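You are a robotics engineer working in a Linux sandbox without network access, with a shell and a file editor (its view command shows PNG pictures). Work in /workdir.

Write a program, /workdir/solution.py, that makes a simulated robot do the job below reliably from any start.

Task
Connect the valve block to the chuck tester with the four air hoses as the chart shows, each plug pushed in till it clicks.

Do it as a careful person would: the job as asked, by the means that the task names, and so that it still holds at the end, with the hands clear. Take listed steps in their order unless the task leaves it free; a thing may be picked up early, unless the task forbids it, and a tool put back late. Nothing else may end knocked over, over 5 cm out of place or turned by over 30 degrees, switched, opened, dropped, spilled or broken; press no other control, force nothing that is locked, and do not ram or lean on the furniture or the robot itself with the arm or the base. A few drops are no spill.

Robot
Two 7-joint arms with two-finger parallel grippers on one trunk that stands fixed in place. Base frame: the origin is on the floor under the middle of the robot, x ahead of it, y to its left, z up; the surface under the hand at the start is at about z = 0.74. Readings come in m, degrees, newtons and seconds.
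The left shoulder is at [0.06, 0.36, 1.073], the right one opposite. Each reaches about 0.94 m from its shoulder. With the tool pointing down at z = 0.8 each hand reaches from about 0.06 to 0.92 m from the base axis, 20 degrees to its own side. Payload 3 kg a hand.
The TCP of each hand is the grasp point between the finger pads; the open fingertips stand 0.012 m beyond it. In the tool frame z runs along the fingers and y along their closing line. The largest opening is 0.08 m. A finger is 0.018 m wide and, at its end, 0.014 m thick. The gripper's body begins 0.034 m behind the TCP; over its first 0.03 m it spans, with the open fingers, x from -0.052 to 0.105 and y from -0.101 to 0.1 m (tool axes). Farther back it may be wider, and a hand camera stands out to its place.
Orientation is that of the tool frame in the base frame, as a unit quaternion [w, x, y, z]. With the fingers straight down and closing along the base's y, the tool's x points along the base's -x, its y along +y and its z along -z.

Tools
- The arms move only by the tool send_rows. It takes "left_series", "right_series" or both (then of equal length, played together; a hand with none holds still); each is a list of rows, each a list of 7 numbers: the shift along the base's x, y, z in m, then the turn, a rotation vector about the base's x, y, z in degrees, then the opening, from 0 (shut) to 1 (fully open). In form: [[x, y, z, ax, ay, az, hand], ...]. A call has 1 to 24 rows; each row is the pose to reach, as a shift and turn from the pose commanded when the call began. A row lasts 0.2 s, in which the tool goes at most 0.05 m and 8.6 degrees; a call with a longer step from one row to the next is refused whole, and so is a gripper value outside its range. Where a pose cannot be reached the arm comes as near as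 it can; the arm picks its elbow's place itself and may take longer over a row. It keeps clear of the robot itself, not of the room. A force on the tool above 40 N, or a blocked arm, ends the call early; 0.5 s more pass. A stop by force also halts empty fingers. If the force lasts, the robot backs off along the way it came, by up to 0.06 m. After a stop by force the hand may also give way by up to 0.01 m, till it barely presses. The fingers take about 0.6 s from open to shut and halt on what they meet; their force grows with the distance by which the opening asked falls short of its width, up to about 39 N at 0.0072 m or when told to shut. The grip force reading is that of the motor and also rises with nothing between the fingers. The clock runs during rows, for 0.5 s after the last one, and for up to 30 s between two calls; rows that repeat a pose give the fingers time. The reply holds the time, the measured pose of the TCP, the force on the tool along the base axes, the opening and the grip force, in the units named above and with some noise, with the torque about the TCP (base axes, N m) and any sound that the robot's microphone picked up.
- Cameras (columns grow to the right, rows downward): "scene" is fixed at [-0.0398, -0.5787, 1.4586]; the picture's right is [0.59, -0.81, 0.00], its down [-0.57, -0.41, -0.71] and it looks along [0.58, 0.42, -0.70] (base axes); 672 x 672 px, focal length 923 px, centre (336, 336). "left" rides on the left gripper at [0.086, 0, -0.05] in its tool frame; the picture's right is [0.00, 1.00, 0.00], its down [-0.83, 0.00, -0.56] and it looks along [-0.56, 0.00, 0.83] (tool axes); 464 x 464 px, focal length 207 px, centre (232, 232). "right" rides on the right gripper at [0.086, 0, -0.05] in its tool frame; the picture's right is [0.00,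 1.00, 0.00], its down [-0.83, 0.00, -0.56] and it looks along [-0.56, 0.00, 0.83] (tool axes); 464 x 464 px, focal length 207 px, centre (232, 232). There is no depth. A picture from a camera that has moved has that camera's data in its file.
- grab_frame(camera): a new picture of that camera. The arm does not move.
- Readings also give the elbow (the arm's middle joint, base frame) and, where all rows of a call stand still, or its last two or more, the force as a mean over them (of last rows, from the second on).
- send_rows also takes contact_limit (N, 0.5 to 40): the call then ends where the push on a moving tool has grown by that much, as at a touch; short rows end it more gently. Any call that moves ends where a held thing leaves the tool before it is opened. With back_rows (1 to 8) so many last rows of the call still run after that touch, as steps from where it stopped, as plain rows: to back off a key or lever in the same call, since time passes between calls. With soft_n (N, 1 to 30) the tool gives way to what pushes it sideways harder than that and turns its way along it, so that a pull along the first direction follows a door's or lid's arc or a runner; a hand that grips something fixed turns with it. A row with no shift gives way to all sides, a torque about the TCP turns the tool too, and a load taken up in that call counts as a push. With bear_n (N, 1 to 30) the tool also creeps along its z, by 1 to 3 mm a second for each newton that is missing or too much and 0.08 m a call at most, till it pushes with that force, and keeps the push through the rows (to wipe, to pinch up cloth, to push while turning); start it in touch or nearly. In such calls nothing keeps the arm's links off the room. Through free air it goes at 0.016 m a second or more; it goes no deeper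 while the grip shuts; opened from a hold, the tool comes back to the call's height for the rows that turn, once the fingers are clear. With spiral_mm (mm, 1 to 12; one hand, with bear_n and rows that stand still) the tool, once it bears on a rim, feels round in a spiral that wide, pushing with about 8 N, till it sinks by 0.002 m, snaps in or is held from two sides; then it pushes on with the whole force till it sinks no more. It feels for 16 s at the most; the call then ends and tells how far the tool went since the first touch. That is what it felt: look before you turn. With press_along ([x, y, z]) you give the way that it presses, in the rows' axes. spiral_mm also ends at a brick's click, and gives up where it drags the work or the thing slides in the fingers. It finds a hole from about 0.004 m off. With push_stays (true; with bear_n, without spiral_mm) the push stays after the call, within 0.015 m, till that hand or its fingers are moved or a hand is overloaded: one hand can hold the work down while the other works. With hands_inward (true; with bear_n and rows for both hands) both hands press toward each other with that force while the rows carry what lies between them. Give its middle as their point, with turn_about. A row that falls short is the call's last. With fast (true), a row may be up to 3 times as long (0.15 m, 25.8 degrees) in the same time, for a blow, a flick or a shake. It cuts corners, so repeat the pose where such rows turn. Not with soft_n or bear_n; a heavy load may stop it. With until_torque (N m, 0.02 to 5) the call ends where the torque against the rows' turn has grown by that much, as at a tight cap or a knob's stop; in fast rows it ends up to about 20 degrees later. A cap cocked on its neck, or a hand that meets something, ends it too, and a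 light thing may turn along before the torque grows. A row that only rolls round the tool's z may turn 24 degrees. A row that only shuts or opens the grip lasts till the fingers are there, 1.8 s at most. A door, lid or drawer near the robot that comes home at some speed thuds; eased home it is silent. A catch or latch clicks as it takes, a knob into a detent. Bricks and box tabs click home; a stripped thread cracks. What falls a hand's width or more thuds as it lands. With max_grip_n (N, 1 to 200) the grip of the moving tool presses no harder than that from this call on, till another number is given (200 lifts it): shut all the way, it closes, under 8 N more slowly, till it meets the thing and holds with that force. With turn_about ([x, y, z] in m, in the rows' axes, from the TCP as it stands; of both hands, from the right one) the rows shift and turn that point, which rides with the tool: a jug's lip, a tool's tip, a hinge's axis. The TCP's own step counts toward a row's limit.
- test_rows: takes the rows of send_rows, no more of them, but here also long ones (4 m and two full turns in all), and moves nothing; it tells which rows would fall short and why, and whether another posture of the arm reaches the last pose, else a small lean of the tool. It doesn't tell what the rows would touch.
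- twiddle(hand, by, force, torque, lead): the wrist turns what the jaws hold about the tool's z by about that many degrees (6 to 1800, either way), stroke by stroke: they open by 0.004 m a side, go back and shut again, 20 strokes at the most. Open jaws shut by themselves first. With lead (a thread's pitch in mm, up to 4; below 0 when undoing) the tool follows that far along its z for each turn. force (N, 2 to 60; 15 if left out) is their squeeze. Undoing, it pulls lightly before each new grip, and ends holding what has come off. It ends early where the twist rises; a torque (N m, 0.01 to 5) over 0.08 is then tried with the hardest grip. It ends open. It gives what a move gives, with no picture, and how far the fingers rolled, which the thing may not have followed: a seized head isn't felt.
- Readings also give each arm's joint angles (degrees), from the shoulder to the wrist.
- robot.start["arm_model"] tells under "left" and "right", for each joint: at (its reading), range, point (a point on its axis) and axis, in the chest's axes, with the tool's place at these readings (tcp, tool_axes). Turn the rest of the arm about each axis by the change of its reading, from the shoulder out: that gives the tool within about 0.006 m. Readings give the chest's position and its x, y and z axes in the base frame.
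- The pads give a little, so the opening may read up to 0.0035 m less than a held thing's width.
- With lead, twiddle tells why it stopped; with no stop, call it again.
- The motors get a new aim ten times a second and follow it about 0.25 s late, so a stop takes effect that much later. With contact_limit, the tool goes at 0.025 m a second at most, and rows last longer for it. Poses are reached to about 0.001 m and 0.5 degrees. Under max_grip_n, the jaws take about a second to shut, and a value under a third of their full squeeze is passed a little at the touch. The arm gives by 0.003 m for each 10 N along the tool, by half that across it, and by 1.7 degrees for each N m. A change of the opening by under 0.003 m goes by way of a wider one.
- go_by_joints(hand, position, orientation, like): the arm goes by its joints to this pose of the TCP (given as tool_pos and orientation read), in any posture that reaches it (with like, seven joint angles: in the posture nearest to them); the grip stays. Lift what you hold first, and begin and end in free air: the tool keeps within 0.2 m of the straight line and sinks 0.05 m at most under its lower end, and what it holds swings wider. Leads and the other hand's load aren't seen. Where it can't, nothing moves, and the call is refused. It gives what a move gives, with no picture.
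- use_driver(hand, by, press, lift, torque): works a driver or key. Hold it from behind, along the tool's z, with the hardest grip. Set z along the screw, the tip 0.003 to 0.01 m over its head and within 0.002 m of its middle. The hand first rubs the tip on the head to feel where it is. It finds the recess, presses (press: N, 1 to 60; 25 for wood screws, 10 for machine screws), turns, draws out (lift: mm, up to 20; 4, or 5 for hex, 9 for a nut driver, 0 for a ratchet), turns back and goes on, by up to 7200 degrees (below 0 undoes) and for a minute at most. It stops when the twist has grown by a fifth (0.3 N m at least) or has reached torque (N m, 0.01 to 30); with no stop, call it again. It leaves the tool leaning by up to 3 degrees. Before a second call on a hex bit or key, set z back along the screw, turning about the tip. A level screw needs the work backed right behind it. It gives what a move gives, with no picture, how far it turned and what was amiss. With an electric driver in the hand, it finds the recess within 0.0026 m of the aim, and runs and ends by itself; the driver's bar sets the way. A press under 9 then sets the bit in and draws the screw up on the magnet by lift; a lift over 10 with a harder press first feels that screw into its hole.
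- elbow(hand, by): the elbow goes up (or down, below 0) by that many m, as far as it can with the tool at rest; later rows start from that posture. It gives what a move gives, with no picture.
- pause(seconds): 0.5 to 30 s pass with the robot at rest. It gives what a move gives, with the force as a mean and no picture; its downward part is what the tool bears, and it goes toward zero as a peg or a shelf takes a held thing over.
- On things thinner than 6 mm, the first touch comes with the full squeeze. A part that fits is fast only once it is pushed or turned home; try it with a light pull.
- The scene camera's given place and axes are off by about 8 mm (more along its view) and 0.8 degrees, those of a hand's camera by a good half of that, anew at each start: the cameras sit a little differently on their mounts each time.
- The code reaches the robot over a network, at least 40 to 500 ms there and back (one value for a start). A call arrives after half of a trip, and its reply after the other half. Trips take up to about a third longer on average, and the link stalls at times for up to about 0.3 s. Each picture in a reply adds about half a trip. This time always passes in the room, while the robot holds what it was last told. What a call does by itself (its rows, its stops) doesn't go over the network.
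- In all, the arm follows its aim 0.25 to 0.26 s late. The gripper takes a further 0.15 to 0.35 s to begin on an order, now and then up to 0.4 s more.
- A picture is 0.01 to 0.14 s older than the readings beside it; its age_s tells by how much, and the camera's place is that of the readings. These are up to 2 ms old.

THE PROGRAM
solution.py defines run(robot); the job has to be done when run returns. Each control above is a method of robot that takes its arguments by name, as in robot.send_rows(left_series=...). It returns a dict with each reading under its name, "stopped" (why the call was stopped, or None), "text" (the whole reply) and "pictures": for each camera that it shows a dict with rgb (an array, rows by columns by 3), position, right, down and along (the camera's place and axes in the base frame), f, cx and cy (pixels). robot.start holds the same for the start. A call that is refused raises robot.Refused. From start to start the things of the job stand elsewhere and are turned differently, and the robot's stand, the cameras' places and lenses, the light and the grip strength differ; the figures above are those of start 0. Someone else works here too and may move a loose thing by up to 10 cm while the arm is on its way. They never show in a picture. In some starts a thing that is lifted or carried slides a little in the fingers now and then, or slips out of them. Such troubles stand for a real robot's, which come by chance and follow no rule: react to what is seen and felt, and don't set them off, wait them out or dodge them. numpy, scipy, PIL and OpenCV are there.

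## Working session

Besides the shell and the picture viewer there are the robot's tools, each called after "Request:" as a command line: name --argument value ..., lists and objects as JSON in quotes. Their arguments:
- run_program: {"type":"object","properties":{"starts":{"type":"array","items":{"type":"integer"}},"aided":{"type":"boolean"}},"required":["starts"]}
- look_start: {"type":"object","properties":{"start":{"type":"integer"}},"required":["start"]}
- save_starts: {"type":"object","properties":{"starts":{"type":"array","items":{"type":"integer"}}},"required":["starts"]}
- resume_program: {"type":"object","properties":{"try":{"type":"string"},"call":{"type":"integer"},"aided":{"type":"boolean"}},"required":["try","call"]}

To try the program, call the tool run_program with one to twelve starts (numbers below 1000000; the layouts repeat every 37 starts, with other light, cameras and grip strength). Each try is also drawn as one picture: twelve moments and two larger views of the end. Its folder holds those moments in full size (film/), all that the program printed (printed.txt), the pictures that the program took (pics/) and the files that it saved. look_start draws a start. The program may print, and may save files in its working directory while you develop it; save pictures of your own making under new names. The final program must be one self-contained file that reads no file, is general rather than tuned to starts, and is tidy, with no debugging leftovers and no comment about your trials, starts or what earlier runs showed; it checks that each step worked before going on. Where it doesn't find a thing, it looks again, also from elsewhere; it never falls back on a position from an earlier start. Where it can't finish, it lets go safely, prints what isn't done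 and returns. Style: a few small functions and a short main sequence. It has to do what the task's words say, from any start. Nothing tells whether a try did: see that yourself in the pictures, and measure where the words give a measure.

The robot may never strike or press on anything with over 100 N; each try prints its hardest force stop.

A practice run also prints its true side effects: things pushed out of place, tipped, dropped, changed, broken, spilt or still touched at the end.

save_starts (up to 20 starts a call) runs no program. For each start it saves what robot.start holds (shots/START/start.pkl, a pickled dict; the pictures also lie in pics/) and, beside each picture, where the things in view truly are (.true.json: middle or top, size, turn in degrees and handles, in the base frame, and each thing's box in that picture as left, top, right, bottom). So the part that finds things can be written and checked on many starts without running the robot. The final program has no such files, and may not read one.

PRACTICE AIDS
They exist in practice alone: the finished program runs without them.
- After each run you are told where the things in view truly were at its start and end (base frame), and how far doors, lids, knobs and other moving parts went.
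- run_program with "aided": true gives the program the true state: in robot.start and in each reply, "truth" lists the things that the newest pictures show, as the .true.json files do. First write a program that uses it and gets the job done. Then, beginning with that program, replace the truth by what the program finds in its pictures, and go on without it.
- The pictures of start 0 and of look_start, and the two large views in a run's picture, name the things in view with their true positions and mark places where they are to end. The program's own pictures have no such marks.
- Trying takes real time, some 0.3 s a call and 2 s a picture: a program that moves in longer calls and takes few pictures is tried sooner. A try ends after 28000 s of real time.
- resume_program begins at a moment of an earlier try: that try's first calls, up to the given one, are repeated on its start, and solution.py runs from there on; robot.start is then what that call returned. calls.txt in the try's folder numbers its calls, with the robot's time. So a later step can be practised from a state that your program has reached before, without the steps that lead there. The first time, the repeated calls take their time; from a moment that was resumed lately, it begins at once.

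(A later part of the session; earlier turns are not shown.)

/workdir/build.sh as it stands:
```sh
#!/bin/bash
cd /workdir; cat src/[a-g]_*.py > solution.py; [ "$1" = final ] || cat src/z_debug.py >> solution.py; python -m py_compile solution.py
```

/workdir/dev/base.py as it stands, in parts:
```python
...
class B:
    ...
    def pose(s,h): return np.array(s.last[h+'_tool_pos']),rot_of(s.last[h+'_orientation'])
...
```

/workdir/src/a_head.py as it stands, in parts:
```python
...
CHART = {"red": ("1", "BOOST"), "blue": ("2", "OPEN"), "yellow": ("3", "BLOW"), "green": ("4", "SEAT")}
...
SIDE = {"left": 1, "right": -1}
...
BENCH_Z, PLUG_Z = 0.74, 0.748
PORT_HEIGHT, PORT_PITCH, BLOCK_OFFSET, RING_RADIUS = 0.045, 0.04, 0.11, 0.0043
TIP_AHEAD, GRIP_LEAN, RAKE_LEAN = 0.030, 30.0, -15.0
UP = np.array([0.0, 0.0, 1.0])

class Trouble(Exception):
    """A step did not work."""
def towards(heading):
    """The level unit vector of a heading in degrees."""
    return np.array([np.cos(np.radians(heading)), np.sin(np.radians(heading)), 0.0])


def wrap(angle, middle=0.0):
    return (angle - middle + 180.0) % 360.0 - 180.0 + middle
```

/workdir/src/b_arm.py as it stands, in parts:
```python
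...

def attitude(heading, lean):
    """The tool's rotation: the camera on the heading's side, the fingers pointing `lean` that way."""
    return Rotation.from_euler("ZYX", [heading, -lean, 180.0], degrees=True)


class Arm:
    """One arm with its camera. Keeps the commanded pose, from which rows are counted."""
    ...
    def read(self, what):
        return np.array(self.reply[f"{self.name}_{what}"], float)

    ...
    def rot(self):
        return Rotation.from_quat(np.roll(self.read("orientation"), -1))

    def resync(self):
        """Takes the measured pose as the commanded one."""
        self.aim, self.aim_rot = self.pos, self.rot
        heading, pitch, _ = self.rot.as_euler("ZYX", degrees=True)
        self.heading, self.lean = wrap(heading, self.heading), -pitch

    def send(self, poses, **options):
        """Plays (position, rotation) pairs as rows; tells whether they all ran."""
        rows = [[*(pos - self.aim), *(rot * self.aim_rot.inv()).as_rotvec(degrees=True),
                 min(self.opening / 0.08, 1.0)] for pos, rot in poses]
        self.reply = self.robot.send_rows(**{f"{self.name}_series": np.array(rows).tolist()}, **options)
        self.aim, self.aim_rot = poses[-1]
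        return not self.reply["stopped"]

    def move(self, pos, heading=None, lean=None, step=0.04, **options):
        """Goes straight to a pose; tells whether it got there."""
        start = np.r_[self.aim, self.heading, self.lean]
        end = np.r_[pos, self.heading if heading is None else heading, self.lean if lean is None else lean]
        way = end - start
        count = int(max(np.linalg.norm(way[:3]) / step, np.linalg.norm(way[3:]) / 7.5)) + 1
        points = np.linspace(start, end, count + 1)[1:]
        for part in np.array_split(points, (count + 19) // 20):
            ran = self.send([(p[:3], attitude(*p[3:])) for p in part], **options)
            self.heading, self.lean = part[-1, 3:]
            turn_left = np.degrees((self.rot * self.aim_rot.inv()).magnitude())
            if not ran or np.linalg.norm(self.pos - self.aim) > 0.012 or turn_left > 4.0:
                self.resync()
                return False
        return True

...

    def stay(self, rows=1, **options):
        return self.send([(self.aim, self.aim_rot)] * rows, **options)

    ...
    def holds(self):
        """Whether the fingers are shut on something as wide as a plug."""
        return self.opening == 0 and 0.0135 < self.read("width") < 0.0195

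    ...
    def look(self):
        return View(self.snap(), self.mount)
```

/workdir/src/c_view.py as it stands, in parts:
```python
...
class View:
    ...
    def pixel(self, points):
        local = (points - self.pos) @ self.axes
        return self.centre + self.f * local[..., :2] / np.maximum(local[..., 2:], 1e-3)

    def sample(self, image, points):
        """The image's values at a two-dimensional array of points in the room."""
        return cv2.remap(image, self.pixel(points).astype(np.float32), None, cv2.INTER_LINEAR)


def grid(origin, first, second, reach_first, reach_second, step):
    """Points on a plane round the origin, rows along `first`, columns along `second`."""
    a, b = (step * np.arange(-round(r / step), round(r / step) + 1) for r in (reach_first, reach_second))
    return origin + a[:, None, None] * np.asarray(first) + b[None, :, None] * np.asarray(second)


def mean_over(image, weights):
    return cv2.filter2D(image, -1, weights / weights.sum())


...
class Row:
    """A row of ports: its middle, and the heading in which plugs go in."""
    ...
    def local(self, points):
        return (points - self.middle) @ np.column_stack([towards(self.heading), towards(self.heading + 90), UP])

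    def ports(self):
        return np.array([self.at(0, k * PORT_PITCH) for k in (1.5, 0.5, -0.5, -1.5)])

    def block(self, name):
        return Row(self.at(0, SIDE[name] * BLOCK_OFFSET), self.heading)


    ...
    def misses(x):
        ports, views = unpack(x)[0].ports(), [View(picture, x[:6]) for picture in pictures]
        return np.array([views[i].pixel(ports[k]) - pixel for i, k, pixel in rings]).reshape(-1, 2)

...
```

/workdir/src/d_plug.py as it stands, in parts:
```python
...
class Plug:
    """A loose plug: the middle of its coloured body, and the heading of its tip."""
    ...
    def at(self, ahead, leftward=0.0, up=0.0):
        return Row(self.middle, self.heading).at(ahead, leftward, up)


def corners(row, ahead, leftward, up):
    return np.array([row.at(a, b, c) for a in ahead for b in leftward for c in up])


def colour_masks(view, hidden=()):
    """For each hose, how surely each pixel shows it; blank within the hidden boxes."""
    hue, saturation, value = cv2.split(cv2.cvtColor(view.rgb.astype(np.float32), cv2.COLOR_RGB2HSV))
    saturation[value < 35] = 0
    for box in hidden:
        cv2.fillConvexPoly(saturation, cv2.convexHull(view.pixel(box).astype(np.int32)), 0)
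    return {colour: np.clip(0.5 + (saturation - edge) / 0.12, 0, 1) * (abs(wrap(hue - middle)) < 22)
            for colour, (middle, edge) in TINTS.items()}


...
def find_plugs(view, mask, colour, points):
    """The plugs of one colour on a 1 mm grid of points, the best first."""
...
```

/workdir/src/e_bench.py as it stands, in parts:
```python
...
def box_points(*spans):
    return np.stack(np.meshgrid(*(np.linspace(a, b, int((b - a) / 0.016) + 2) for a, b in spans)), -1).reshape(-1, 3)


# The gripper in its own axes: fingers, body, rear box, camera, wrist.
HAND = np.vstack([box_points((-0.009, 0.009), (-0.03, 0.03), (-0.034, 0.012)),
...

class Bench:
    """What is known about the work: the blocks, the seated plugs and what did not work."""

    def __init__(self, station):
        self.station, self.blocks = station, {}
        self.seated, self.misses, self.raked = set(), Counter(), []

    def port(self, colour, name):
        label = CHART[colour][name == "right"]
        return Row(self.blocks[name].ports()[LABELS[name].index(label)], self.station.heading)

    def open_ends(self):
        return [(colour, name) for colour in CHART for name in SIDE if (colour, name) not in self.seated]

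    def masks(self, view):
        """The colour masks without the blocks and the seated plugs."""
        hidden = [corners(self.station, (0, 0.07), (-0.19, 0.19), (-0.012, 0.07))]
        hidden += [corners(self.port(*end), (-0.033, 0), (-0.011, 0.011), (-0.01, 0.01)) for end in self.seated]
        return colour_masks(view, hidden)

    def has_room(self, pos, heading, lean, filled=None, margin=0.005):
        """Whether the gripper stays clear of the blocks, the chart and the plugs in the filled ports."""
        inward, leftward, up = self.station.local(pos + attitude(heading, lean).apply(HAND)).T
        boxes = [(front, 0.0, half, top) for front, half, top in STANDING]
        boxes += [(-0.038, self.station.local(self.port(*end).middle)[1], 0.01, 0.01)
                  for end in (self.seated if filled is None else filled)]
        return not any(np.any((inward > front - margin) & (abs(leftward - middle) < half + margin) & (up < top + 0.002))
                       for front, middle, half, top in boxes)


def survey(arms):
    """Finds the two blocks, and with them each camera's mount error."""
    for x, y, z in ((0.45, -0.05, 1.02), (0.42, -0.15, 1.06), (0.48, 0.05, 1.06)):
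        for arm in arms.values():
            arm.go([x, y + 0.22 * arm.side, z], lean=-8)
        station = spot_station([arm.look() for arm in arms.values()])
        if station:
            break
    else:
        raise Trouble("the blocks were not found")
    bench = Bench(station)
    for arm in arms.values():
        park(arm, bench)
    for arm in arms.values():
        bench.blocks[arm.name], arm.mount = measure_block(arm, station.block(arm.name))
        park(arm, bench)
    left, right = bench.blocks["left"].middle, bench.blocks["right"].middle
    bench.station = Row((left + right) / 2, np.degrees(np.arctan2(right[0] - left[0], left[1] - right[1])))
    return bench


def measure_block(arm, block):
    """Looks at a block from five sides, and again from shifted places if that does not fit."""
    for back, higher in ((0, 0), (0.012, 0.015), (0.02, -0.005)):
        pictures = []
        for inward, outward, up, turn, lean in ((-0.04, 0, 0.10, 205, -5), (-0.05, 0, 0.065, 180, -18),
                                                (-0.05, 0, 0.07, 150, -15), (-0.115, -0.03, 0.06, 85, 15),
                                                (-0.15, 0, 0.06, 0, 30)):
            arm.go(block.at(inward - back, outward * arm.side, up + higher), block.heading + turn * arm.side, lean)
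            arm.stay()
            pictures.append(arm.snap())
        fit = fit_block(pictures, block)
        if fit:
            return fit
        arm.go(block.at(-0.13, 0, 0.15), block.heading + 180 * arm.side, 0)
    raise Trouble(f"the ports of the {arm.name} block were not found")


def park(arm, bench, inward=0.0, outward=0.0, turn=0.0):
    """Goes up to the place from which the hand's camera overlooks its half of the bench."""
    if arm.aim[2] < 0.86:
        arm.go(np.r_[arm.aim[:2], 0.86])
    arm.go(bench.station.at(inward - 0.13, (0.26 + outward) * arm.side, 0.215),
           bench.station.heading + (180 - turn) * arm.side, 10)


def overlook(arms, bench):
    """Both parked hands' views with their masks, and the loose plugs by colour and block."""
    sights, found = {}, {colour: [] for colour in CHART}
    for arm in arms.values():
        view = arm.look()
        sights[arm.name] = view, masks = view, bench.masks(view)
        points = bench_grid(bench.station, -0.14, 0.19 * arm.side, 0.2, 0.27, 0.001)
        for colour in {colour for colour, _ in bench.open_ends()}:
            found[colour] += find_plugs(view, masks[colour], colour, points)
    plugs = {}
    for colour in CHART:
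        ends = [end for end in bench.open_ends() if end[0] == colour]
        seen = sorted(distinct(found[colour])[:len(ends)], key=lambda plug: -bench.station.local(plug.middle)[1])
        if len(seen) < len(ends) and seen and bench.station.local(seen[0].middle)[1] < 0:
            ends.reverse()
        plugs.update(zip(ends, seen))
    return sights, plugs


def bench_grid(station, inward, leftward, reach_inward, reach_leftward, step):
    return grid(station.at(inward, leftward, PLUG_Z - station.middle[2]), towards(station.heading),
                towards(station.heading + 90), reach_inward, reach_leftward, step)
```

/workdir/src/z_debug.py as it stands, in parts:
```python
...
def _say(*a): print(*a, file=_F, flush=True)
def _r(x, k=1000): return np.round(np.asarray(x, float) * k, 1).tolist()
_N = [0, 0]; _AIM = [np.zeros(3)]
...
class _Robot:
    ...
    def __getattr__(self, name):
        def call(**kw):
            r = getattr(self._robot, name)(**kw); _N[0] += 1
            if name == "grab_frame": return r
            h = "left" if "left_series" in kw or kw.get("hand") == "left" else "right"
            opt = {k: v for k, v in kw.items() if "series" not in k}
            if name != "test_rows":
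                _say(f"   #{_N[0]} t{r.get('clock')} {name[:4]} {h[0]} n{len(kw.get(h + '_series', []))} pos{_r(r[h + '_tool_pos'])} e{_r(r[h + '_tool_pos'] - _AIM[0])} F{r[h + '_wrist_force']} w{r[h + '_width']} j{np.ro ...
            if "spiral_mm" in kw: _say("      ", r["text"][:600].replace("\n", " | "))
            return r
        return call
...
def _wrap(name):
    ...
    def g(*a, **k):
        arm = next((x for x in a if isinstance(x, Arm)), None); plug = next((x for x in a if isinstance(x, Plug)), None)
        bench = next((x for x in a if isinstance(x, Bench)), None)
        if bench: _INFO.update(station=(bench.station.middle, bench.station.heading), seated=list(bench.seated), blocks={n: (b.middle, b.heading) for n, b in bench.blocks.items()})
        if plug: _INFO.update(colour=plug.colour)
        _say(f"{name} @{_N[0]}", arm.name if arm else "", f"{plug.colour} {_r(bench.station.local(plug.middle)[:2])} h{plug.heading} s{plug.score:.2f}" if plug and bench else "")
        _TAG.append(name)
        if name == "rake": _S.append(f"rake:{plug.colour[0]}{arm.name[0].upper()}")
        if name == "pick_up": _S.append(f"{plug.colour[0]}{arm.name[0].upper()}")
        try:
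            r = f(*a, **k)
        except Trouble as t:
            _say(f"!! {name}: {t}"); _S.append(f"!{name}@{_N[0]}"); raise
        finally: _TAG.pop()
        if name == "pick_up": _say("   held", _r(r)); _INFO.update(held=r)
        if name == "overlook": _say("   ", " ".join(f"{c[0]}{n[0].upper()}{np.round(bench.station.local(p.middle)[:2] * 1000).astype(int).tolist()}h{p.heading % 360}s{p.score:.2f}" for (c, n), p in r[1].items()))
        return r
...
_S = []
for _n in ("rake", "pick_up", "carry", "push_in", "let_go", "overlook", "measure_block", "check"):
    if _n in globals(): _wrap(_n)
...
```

View /workdir/v/a.png

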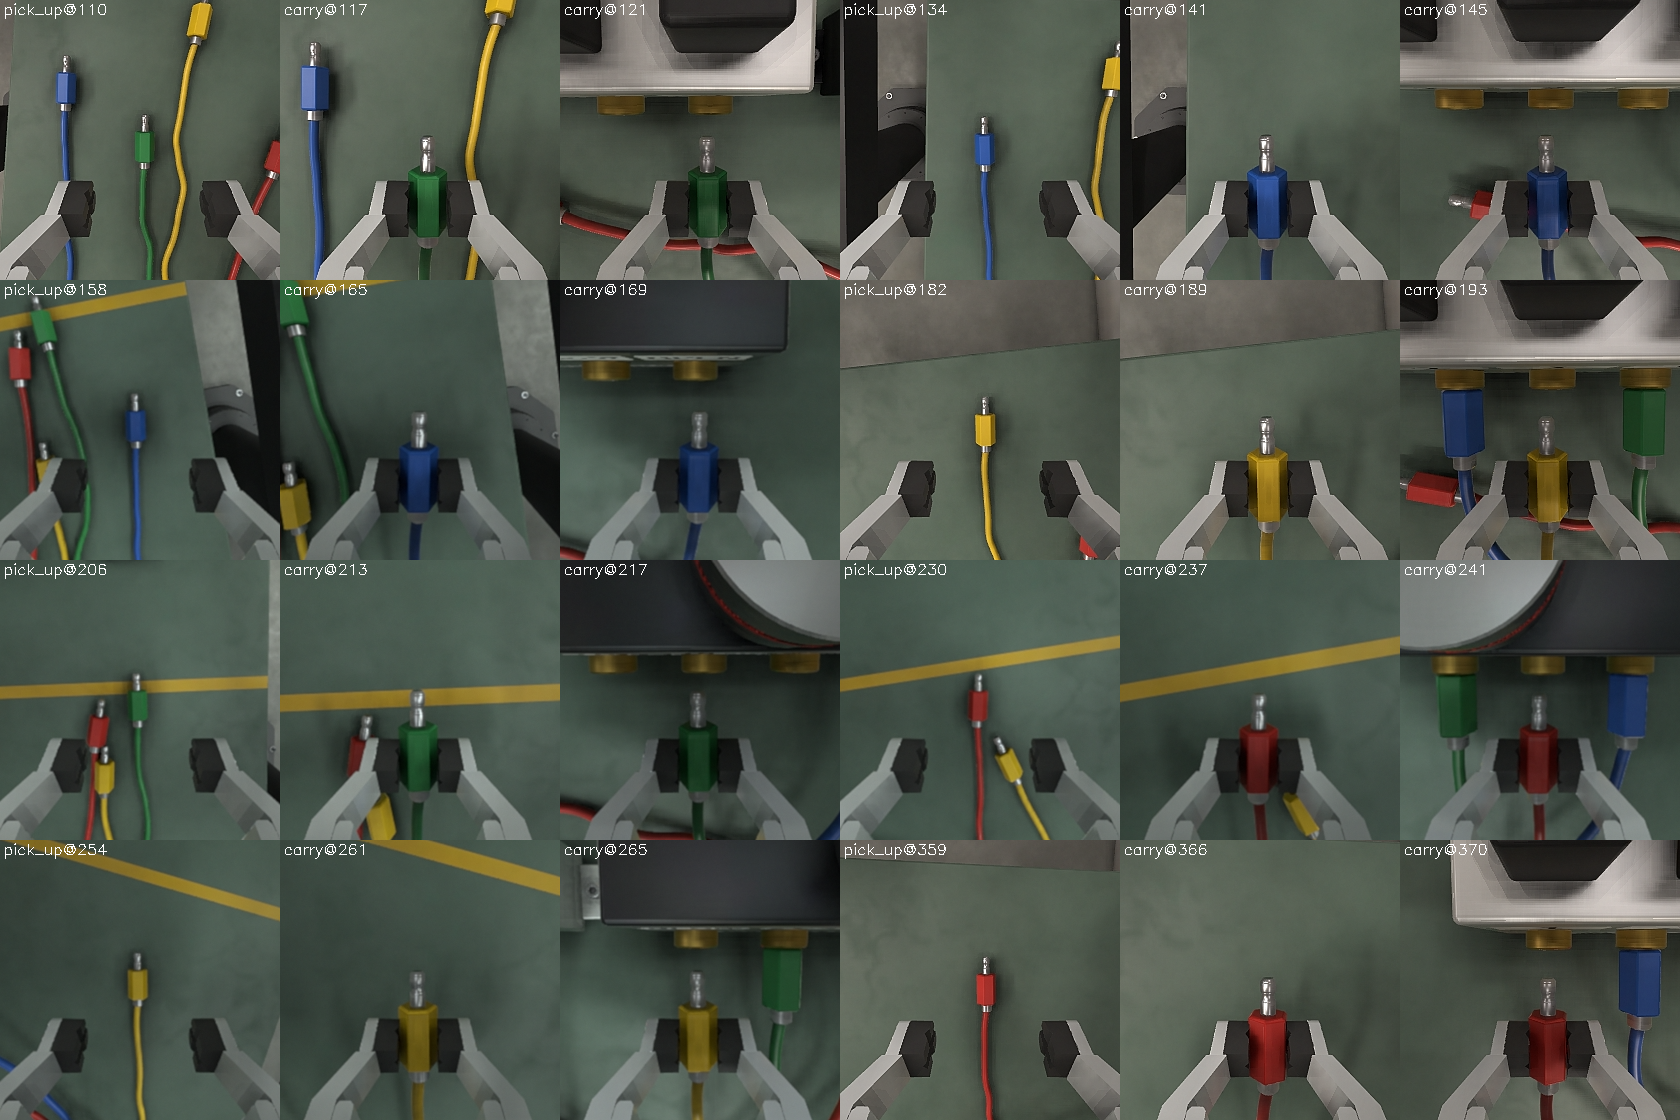

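```bash
cd /workdir && python - <<'E'
s=open('src/a_head.py').read()
s=s.replace("TIP_AHEAD, GRIP_LEAN, RAKE_LEAN = 0.030, 30.0, -15.0\n","HALF_BODY, TIP_AHEAD = 0.015, 0.030\n")
open('src/a_head.py','w').write(s)

s=open('src/b_arm.py').read()
s=s.replace('''def attitude(heading, lean):
    """The tool's rotation: the camera on the heading's side, the fingers pointing `lean` that way."""
    return Rotation.from_euler("ZYX", [heading, -lean, 180.0], degrees=True)''','''def attitude(heading, lean, roll=0.0):
    """The tool's rotation: the camera on the heading's side, the fingers pointing `lean` that way."""
    return Rotation.from_euler("ZYX", [heading, -lean, 180.0 + roll], degrees=True)''')
s=s.replace('''        heading, pitch, _ = self.rot.as_euler("ZYX", degrees=True)
        self.heading, self.lean = wrap(heading, self.heading), -pitch''','''        heading, pitch, roll = self.rot.as_euler("ZYX", degrees=True)
        self.heading, self.lean, self.roll = wrap(heading, self.heading), -pitch, wrap(roll - 180.0)''')
a=s.index("    def move("); b=s.index("    def stay(")
s=s[:a]+'''    def move(self, pos, angles=None, step=0.04, **options):
        """Goes straight to a place and to (heading, lean, roll); tells whether it got there."""
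        start = np.r_[self.aim, self.heading, self.lean, self.roll]
        end = np.r_[pos, start[3:] if angles is None else angles]
        way = end - start
        count = int(max(np.linalg.norm(way[:3]) / step, np.linalg.norm(way[3:]) / 7.0)) + 1
        points = np.linspace(start, end, count + 1)[1:]
        for part in np.array_split(points, (count + 23) // 24):
            ran = self.send([(p[:3], attitude(*p[3:])) for p in part], **options)
            self.heading, self.lean, self.roll = part[-1, 3:]
            turn_left = np.degrees((self.rot * self.aim_rot.inv()).magnitude())
            if not ran or np.linalg.norm(self.pos - self.aim) > 0.012 or turn_left > 4.0:
                self.resync()
                return False
        return True

    def go(self, pos, angles=None, step=0.04):
        """A move through free air, which has to arrive."""
        if not self.move(pos, angles, step):
            raise Trouble(f"the {self.name} hand did not reach {np.round(pos, 3)}")

'''+s[b:]
open('src/b_arm.py','w').write(s)

s=open('src/e_bench.py').read()
a=s.index("# The gripper in its own axes"); b=s.index("class Bench")
s=s[:a]+'''# The gripper in its own axes: body, rear box, camera, wrist; and a finger from its pad outward.
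HAND = np.vstack([box_points((-0.017, 0.017), (-0.101, 0.101), (-0.105, -0.034)),
                  box_points((-0.052, -0.028), (-0.018, 0.018), (-0.081, -0.044)),
                  box_points((0.071, 0.105), (-0.013, 0.013), (-0.083, -0.063)),
                  box_points((0.08, 0.092), (-0.013, 0.013), (-0.06, -0.049)),
                  box_points((-0.05, 0.05), (-0.1, 0.1), (-0.2, -0.105))[::3]])
FINGER = np.vstack([box_points((-0.009, 0.009), (0, 0.014), (-0.012, 0.012)),
                    box_points((-0.009, 0.009), (0.01, 0.026), (-0.034, -0.018))])

# Collars, blocks, solenoids, chuck and chart, seen from the middle of the ports:
# how far inward each begins, its middle leftward, its half width, its bottom and its top.
STANDING = ((0.0, 0.0, 0.18, -0.011, 0.011), (0.011, 0.0, 0.197, -1, 0.038), (0.018, 0.11, 0.075, -1, 0.067),
            (0.012, -0.11, 0.03, -1, 0.061), (0.06, 0.0, 0.6, -1, 0.07), (0.10, 0.0, 0.6, -1, 0.3))


'''+s[b:]
a=s.index("    def has_room"); b=s.index("def survey")
s=s[:a]+'''    def has_room(self, pos, angles, opening, filled=None, margin=0.005):
        """Whether the gripper stays clear of what stands there, and of the plugs in the filled ports."""
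        fingers = [(FINGER + [0, opening / 2, 0]) * [1, side, 1] for side in (1, -1)]
        inward, leftward, up = self.station.local(pos + attitude(*angles).apply(np.vstack([HAND, *fingers]))).T
        plugs = [(-0.038, self.station.local(self.port(*end).middle)[1], 0.009, -1, 0.009)
                 for end in (self.seated if filled is None else filled)]
        return not any(np.any((inward > front - margin) & (abs(leftward - middle) < half + margin)
                              & (up > bottom) & (up < top + 0.002))
                       for front, middle, half, bottom, top in (*STANDING, *plugs))


'''+s[b:]
s=s.replace("z], lean=-8)","z], (180 * arm.side, -8, 0))")
s=s.replace("up + higher), block.heading + turn * arm.side, lean)","up + higher),\n                   (block.heading + turn * arm.side, lean, 0))")
s=s.replace("block.heading + 180 * arm.side, 0)","(block.heading + 180 * arm.side, 0, 0))")
s=s.replace("bench.station.heading + (180 - turn) * arm.side, 10)","(bench.station.heading + (180 - turn) * arm.side, 10, 0))")
s=s.replace('''    sights, found = {}, {colour: [] for colour in CHART}''','''    sights, found = {}, {colour: [] for colour in CHART}''')
s=s.replace('''        plugs.update(zip(ends, seen))
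    return sights, plugs''','''        plugs.update(zip(ends, seen))
    for view, masks in sights.values():
        for plug in plugs.values():
            cv2.fillConvexPoly(masks[plug.colour], outline(view, corners(plug, (-0.022, 0.03), (-0.004, 0.004), (0,))), 1)
    return sights, plugs''')
open('src/e_bench.py','w').write(s)

s=open('src/d_plug.py').read()
s=s.replace('''def colour_masks(''','''def outline(view, points):
    return cv2.convexHull(view.pixel(points).round().astype(np.int32))


def colour_masks(''').replace("cv2.convexHull(view.pixel(box).astype(np.int32))","outline(view, box)")
s+='''def held_shift(view, plug):
    """How far the held plug sits ahead of and above where it should, from its body's two ends; or None."""
    points = grid(plug.middle, towards(plug.heading), towards(plug.heading + 90), 0.04, 0.003, 0.00025)
    filled = view.sample(colour_masks(view)[plug.colour], points).mean(axis=1) > 0.5
    edges = np.flatnonzero(np.diff(np.r_[False, filled, False])).reshape(-1, 2)
    bodies = [run for run in 0.00025 * (edges - 0.5) - 0.04 if run[0] < 0 < run[1]]
    if not bodies:
        return None
    ahead, _, above = Row(plug.middle, plug.heading).local(view.pos)
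    slopes = (ahead - bodies[0]) / above
    ends = np.array([-HALF_BODY, HALF_BODY]) + slopes * [-0.008, 0.008]
    return np.linalg.solve(np.column_stack([[1, 1], -slopes]), bodies[0] - ends)


'''
open('src/d_plug.py','w').write(s)
E
cat > src/f_work.py <<'E'
# ---------------------------------------------------------------- the steps

@dataclass
class Grip:
    """How to grip a lying plug: the TCP's place, the tool's angles and the opening."""
    place: np.ndarray
    angles: tuple
    opening: float


def grip_at(plug, heading, lean):
    height = BENCH_Z + 0.001 + 0.012 * np.cos(np.radians(lean)) + 0.009 * np.sin(np.radians(lean))
    place = np.r_[(plug.middle - 0.0035 * towards(heading))[:2], height]
    return Grip(place, (heading, lean, 0.0), 0.024 + 0.0007 * abs(wrap(heading - plug.heading)))


def plan_grip(bench, name, plug, filled=None, turns=(0, 14, -14, 28, -28)):
    """The plainest grip that there is room for, or None. Shutting fingers turn a plug into line."""
    for turn in turns:
        heading = wrap(plug.heading + turn - bench.station.heading, 90 * SIDE[name])
        for lean in (20, 30, 37) if -40 < heading * SIDE[name] < 225 else ():
            grip = grip_at(plug, bench.station.heading + heading, lean)
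            if bench.has_room(grip.place, grip.angles, grip.opening, filled):
                return grip
    return None


def clutter(sight, plug):
    """How much of the ground for the two fingers is taken by hoses."""
    view, masks = sight
    return max(view.sample(sum(masks.values()), grid(plug.at(-0.002, 0.0195 * side), towards(plug.heading),
                                                     towards(plug.heading + 90), 0.012, 0.007, 0.001)).mean()
               for side in (1, -1))


def touch_down(arm, place):
    """Lowers the fingers gently to a place, or onto what lies there."""
    arm.go(place + 0.026 * UP)
    arm.stay()
    arm.move(place + (arm.aim - arm.pos) * [0.5, 0.5, 0], step=0.004, contact_limit=5)


def plan_rake(bench, name, sight, plug):
    """A free spot behind the hose near its plug, and the hand's pose that puts one fingertip there."""
    view, masks = sight
    station = bench.station
    points = bench_grid(station, *station.local(plug.middle)[:2], 0.2, 0.25, 0.002)
    ahead, aside, _ = grid(np.zeros(3), [1, 0, 0], [0, 1, 0], 0.024, 0.008, 0.002).transpose(2, 0, 1)
    under = mean_over(view.sample(sum(masks.values()), points), 1.0 * (abs(ahead) < 0.011))
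    before = mean_over(view.sample(masks[plug.colour], points), 1.0 * ((ahead < -0.009) & (abs(aside) < 0.005)))
    costs = np.linalg.norm(points - plug.at(-0.028) - 0.018 * towards(station.heading), axis=2) + 0.3 * under
    for earlier in bench.raked:
        costs += 0.04 * (np.linalg.norm(points - earlier, axis=2) < 0.012)
    fit = (before > 0.25) & (under < 0.3)
    for spot in points[fit][np.argsort(costs[fit])]:
        for roll in (15 * SIDE[name], -15 * SIDE[name]):
            angles = station.heading + 180 * SIDE[name], -30, roll
            tips = attitude(*angles).apply([[0, 0.047, 0.012], [0, -0.047, 0.012]])
            place = np.r_[spot[:2], BENCH_Z + 0.0075] - tips[np.argmin(tips[:, 2])]
            if bench.has_room(place, angles, 0.08):
                return spot, place, angles
    raise Trouble(f"there is no way to get behind the {plug.colour} hose")


def rake(arm, bench, sight, plug):
    """Draws a hose towards the robot with one fingertip, so that there is room to grip its plug."""
    spot, place, angles = plan_rake(bench, arm.name, sight, plug)
    bench.raked.append(spot)
    inward = bench.station.local(spot)[0]
    way = min(max(inward + 0.14, 0.035) + 0.25 * np.linalg.norm(spot - plug.middle), inward + 0.215)
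    arm.opening = 0.08
    arm.go(place + 0.1 * UP, angles)
    touch_down(arm, place)
    arm.move(arm.aim - way * towards(bench.station.heading), step=0.007, contact_limit=10)


def pick_up(arm, bench, plug):
    """Grips a plug after a close look; returns where its middle is in the tool's axes."""
    grip = plan_grip(bench, arm.name, plug)
    arm.opening = 0.05
    arm.go(grip.place + 0.1 * UP, grip.angles)
    arm.stay()
    view = arm.look()
    points = bench_grid(bench.station, *bench.station.local(plug.middle)[:2], 0.03, 0.03, 0.001)
    seen = find_plugs(view, bench.masks(view)[plug.colour], plug.colour, points)
    grip = seen and plan_grip(bench, arm.name, seen[0])
    if not grip:
        raise Trouble(f"the {plug.colour} plug is not to be had where it lay")
    arm.opening = grip.opening
    arm.go(grip.place + 0.075 * UP, grip.angles)
    touch_down(arm, grip.place)
    arm.grip(0.0)
    if not arm.holds():
        arm.grip(grip.opening + 0.02)
        raise Trouble(f"the fingers did not get the {plug.colour} plug")
    return arm.rot.inv().apply(seen[0].middle - arm.pos) * [1, 0, 1]


def check_hold(arm, colour, held):
    """Looks at the held plug; returns where its middle now is in the tool's axes."""
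    if not arm.holds():
        raise Trouble(f"the {colour} plug slipped out of the fingers")
    shift = held_shift(arm.look(), Plug(colour, arm.pos + arm.rot.apply(held), arm.heading, 1.0))
    if shift is None:
        raise Trouble(f"the {colour} plug is not between the fingers")
    return held


def carry(arm, bench, port, held):
    """Brings the held plug before its port, as low as there is room for."""
    angles = port.heading, arm.lean, 0.0
    goal = port.at(-0.11, 0, 0.015)
    way = np.linspace(np.r_[arm.aim, arm.heading], np.r_[goal, port.heading], 15)
    rise = next((rise for rise in (0.0, 0.03) if all(
        bench.has_room(pose[:3] + rise * UP, (pose[3], arm.lean), 0.018) for pose in way)), 0.06)
    if rise:
        arm.go(arm.aim + rise * UP, step=0.015)
    arm.go(goal + rise * UP, angles, step=0.02)
    arm.go(port.at(-TIP_AHEAD - 0.015, 0, 0.004) - attitude(*angles).apply(held), step=0.015)
    arm.stay()


def push_in(arm, port, held):
    """Feels the plug into its port, pushes it home and tries it with a light pull."""
    inward = towards(port.heading)
    arm.go(port.at(-TIP_AHEAD - 0.004) - arm.rot.apply(held) + 0.5 * (arm.aim - arm.pos))
    arm.stay(bear_n=20, spiral_mm=6, press_along=inward.tolist())
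    arm.resync()
    depth = port.local(arm.pos + arm.rot.apply(held))[0] + TIP_AHEAD
    arm.move(arm.aim - 0.004 * inward, step=0.001)
    pull = arm.read("wrist_force") @ inward
    if not (depth > 0.011 and pull > 4):
        raise Trouble("the plug did not click in")
    arm.go(arm.aim + 0.003 * inward)
    arm.grip(0.024)


def connect(arm, bench, plug):
    port = bench.port(plug.colour, arm.name)
    held = pick_up(arm, bench, plug)
    arm.go(arm.aim + 0.045 * UP, step=0.015)
    arm.stay()
    held = check_hold(arm, plug.colour, held)
    carry(arm, bench, port, held)
    push_in(arm, port, check_hold(arm, plug.colour, held))
    bench.seated.add((plug.colour, arm.name))


def let_go(arm, bench, sight, colour):
    """Lays what the hand holds on a free part of the bench."""
    if arm.holds():
        station = bench.station
        if station.local(arm.aim)[0] > -0.1:
            arm.move(arm.aim - 0.04 * towards(station.heading), step=0.01)
        spots = [Plug(colour, station.at(inward, outward * arm.side, PLUG_Z - station.middle[2]),
                      station.heading + 45 * arm.side, 1.0)
                 for outward in (0.16, 0.2, 0.12) for inward in (-0.15, -0.18, -0.21)]
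        spot = min(spots, key=lambda spot: round(clutter(sight, spot), 1))
        grip = grip_at(spot, spot.heading, arm.lean)
        arm.go(np.r_[arm.aim[:2], max(arm.aim[2], 0.8)])
        arm.go(grip.place + 0.04 * UP, grip.angles, step=0.02)
        touch_down(arm, grip.place)
    arm.grip(max(arm.opening, 0.024))


# ---------------------------------------------------------------- the job

def effort(bench, sights, plugs, end):
    """How awkward it is to take this plug next."""
    colour, name = end
    other = colour, "left" if name == "right" else "right"
    cost = 4 * clutter(sights[name], plugs[end]) + 0.5 * bench.misses[end]
    if other in plugs:
        cost += 0.3 + 5 * max(np.linalg.norm(plugs[other].middle - bench.port(*end).middle) - 0.4, 0)
    return cost + 3 * abs(bench.station.local(bench.port(*end).middle)[1])


def work(arms, bench, sights, plugs):
    """Does one step: draws a plug away from the blocks, or puts one into its port."""
    stuck = [end for end in plugs if not plan_grip(bench, end[1], plugs[end])]
    tight = [end for end in plugs if end in stuck or not bench.seated
             and not plan_grip(bench, end[1], plugs[end], bench.open_ends(), (0, 14, -14))]
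    to_rake = [end for end in tight if bench.rakes[end] < 3 or len(stuck) == len(plugs)]
    if to_rake:
        end = min(to_rake, key=lambda end: (bench.rakes[end], bench.station.local(plugs[end].middle)[0]))
    else:
        end = min(set(plugs) - set(stuck), key=lambda end: effort(bench, sights, plugs, end))
    arm, plug = arms[end[1]], plugs[end]
    try:
        if to_rake:
            bench.rakes[end] += 1
            rake(arm, bench, sights[arm.name], plug)
        else:
            bench.misses[end] += 1
            connect(arm, bench, plug)
    except Trouble as trouble:
        print(f"Trying again: {trouble}.")
        let_go(arm, bench, sights[arm.name], plug.colour)
    park(arm, bench)


def run(robot):
    arms = {name: Arm(robot, name) for name in SIDE}
    bench = survey(arms)
    for _ in range(30):
        if not bench.open_ends():
            break
        sights, plugs = overlook(arms, bench)
        if not plugs:
            break
        work(arms, bench, sights, plugs)
    print("Not plugged in:", bench.open_ends())
E
python - <<'E'
s=open('/workdir/src/e_bench.py').read()
s=s.replace("self.seated, self.misses, self.raked = set(), Counter(), []","self.seated, self.misses, self.rakes, self.raked = set(), Counter(), Counter(), []")
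open('/workdir/src/e_bench.py','w').write(s)
s=open('/workdir/src/z_debug.py').read()
s=s.replace('''"measure_block", "check")''','''"measure_block", "check_hold", "held_shift")''').replace('''        if name == "overlook":''','''        if name == "held_shift": _say("   shift", None if r is None else _r(r))
        if name == "overlook":''').replace('''_say(f"{name} @{_N[0]}"''','''if name not in ("held_shift", "check_hold"): _say(f"{name} @{_N[0]}"''').replace('''_say("      ", r["text"][:600].replace("\\n", " | "))''','''_say("      spiral:", (r["stopped"] or "")[30:330])''').replace('f"rake:{','f"~{')
open('/workdir/src/z_debug.py','w').write(s)
E
./build.sh
```

```text
(no output)
```

Request:
run_program --starts '[0,5,27]'

```text
start 0: the program ran to its end; ended at 108 s after 59 calls; force stops 0; side effects: none; picture: runs/013_start0/film.png
truly, at the start (base frame, m): red air hose middle [0.536, -0.126, 0.744]; red hose plug middle [0.54, 0.12, 0.748], turned -168.0 degrees; red hose plug middle [0.532, -0.371, 0.748], turned -164.0 degrees; blue air hose middle [0.313, -0.094, 0.744]; blue hose plug middle [0.326, -0.339, 0.748], turned -167.0 degrees; yellow air hose middle [0.478, -0.021, 0.744]; yellow hose plug middle [0.508, 0.222, 0.748], turned -168.0 degrees; yellow hose plug middle [0.447, -0.265, 0.748], turned -169.0 degrees; green air hose middle [0.421, -0.14, 0.744]; green hose plug middle [0.401, 0.105, 0.748], turned -163.0 degrees; green hose plug middle [0.441, -0.384, 0.748], turned -162.0 degrees; hose chart middle [0.792, -0.141, 0.873], turned -96.0 degrees; brass height sleeve middle [0.49, -0.56, 0.794], turned -90.0 degrees
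truly, at the end (base frame, m): red air hose middle [0.452, -0.136, 0.744]; red hose plug middle [0.419, 0.1, 0.748], turned -170.0 degrees; red hose plug middle [0.386, -0.362, 0.748], turned 174.0 degrees; blue air hose middle [0.313, -0.094, 0.744]; blue hose plug middle [0.298, 0.151, 0.748], turned -164.0 degrees; blue hose plug middle [0.326, -0.339, 0.748], turned -167.0 degrees; yellow air hose middle [0.425, -0.019, 0.744]; yellow hose plug middle [0.436, 0.223, 0.748], turned -22.0 degrees; yellow hose plug middle [0.433, -0.264, 0.748], turned 174.0 degrees; green air hose middle [0.405, -0.139, 0.744]; green hose plug middle [0.395, 0.104, 0.748], turned -170.0 degrees; green hose plug middle [0.358, -0.377, 0.748], turned 162.0 degrees; brass height sleeve middle [0.49, -0.56, 0.794], turned -90.0 degrees; round anvil middle [0.37, -0.56, 0.757], turned -90.0 degrees; anvil holder middle [0.37, -0.56, 0.747], turned -90.0 degrees; hose chart middle [0.792, -0.141, 0.873], turned -96.0 degrees
^^^^^^^^^^^^^^^^^^^^^^
  File "solution.py", line 668, in work
    park(arm, bench)
    ~~~~^^^^^^^^^^^^
  File "solution.py", line 438, in park
    arm.go(np.r_[arm.aim[:2], 0.86])
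    ~~~~~~^^^^^^^^^^^^^^^^^^^^^^^^^^
  File "solution.py", line 99, in go
    raise Trouble(f"the {self.name} hand did not reach {np.round(pos, 3)}")
<run_path>.Trouble: the left hand did not reach [0.409 0.021 0.86 ]

~rR ~rL

start 5: the program ran to its end; ended at 1045 s after 651 calls; force stops 5, the hardest at 49 N; side effects: none; picture: runs/013_start5/film.png
truly, at the start (base frame, m): red air hose middle [0.517, -0.207, 0.745]; red hose plug middle [0.603, 0.016, 0.748], turned -128.0 degrees; red hose plug middle [0.512, -0.448, 0.748], turned 161.0 degrees; blue air hose middle [0.384, -0.15, 0.745]; blue hose plug middle [0.419, 0.091, 0.748], turned -110.0 degrees; blue hose plug middle [0.383, -0.396, 0.748], turned 86.0 degrees; yellow air hose middle [0.577, -0.186, 0.744]; yellow hose plug middle [0.522, 0.053, 0.748], turned -138.0 degrees; yellow hose plug middle [0.632, -0.425, 0.748], turned -144.0 degrees; green air hose middle [0.396, -0.082, 0.744]; green hose plug middle [0.359, 0.16, 0.748], turned -169.0 degrees; green hose plug middle [0.432, -0.325, 0.748], turned -170.0 degrees; brass height sleeve middle [0.54, -0.61, 0.794], turned -90.0 degrees; round anvil middle [0.42, -0.61, 0.757], turned -90.0 degrees; anvil holder middle [0.42, -0.61, 0.747], turned -90.0 degrees
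truly, at the end (base frame, m): red air hose middle [0.505, -0.092, 0.763]; red hose plug middle [0.61, 0.06, 0.785], turned -70.0 degrees; red hose plug middle [0.61, -0.24, 0.785], turned 178.0 degrees; blue air hose middle [0.432, -0.109, 0.757]; blue hose plug middle [0.61, 0.02, 0.785], turned 41.0 degrees; blue hose plug middle [0.347, -0.329, 0.748], turned 164.0 degrees; yellow air hose middle [0.484, -0.094, 0.765]; yellow hose plug middle [0.61, -0.02, 0.785], turned -71.0 degrees; yellow hose plug middle [0.61, -0.16, 0.785], turned 161.0 degrees; green air hose middle [0.426, -0.147, 0.756]; green hose plug middle [0.61, -0.06, 0.785], turned -2.0 degrees; green hose plug middle [0.395, -0.351, 0.748], turned -77.0 degrees; brass height sleeve middle [0.54, -0.61, 0.794], turned -90.0 degrees; round anvil middle [0.42, -0.61, 0.757], turned -90.0 degrees; anvil holder middle [0.42, -0.61, 0.747], turned -90.0 degrees; hose chart middle [0.798, -0.192, 0.873], turned -90.0 degrees
Trying again: the plug did not click in.
Trying again: the plug did not click in.
Trying again: the plug did not click in.
Trying again: the right hand did not reach [ 0.585 -0.28   0.794].
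Trying again: the right hand did not reach [ 0.57  -0.2    0.796].
Trying again: the right hand did not reach [ 0.574 -0.2    0.796].
Trying again: the right hand did not reach [ 0.573 -0.2    0.805].
Trying again: the fingers did not get the blue plug.
Trying again: the fingers did not get the blue plug.
Trying again: the right hand did not reach [ 0.572 -0.2    0.801].
Trying again: the plug did not click in.
Trying again: the plug did not click in.
Trying again: the fingers did not get the blue plug.
Trying again: the fingers did not get the green plug.
Trying again: the fingers did not get the green plug.
Trying again: the fingers did not get the blue plug.
Trying again: the fingers did not get the blue plug.
Trying again: the fingers did not get the green plug.
Trying again: the fingers did not get the green plug.
Trying again: the plug did not click in.
Not plugged in: [('blue', 'right'), ('green', 'right')]
~yL ~rL ~yR ~yR gL gR !push_in@123 gR !push_in@152 bL bR !push_in@206 bR !push_in@233 rR yR yL rL gR !carry@357 gR !carry@381 gR !carry@405 bR !pick_up@425 bR !pick_up@439 gR !carry@457 bR !push_in@486 gR !push_in@515 bR !pick_up@535 gR !pick_up@549 gR !pick_up@563 bR !pick_up@577 bR !pick_up@591 gR !pick_up@605 gR !pick_up@619 gR !push_in@642

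start 27: the program ran to its end; ended at 411 s after 260 calls; force stops 0; side effects: none; picture: runs/013_start27/film.png
truly, at the start (base frame, m): red air hose middle [0.579, -0.064, 0.748]; red hose plug middle [0.535, 0.176, 0.748], turned -159.0 degrees; red hose plug middle [0.569, -0.307, 0.748], turned -12.0 degrees; blue air hose middle [0.426, -0.085, 0.744]; blue hose plug middle [0.429, 0.161, 0.748], turned -168.0 degrees; blue hose plug middle [0.423, -0.33, 0.748], turned -171.0 degrees; yellow air hose middle [0.619, 0.004, 0.744]; yellow hose plug middle [0.583, 0.247, 0.748], turned -152.0 degrees; yellow hose plug middle [0.654, -0.239, 0.748], turned -153.0 degrees; green air hose middle [0.533, -0.013, 0.744]; green hose plug middle [0.471, 0.225, 0.748], turned -172.0 degrees; green hose plug middle [0.623, -0.24, 0.748], turned -179.0 degrees; brass height sleeve middle [0.59, -0.51, 0.794], turned -90.0 degrees; round anvil middle [0.47, -0.51, 0.757], turned -90.0 degrees; anvil holder middle [0.47, -0.51, 0.747], turned -90.0 degrees
truly, at the end (base frame, m): red air hose middle [0.554, 0.005, 0.771]; red hose plug middle [0.66, 0.16, 0.785], turned 92.0 degrees; red hose plug middle [0.66, -0.14, 0.785], turned 89.0 degrees; blue air hose middle [0.554, -0.03, 0.773]; blue hose plug middle [0.66, 0.12, 0.785], turned -77.0 degrees; blue hose plug middle [0.66, -0.18, 0.785], turned -148.0 degrees; yellow air hose middle [0.534, 0.011, 0.762]; yellow hose plug middle [0.66, 0.08, 0.785], turned -90.0 degrees; yellow hose plug middle [0.66, -0.06, 0.785], turned -142.0 degrees; green air hose middle [0.535, -0.029, 0.763]; green hose plug middle [0.66, 0.04, 0.785], turned -1.0 degrees; green hose plug middle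 [0.66, -0.1, 0.785], turned -127.0 degrees; brass height sleeve middle [0.59, -0.51, 0.794], turned -90.0 degrees; round anvil middle [0.47, -0.51, 0.757], turned -90.0 degrees; anvil holder middle [0.47, -0.51, 0.747], turned -90.0 degrees
Not plugged in: []
~gR ~yR gL gR yR yL bR bL rR rL
```

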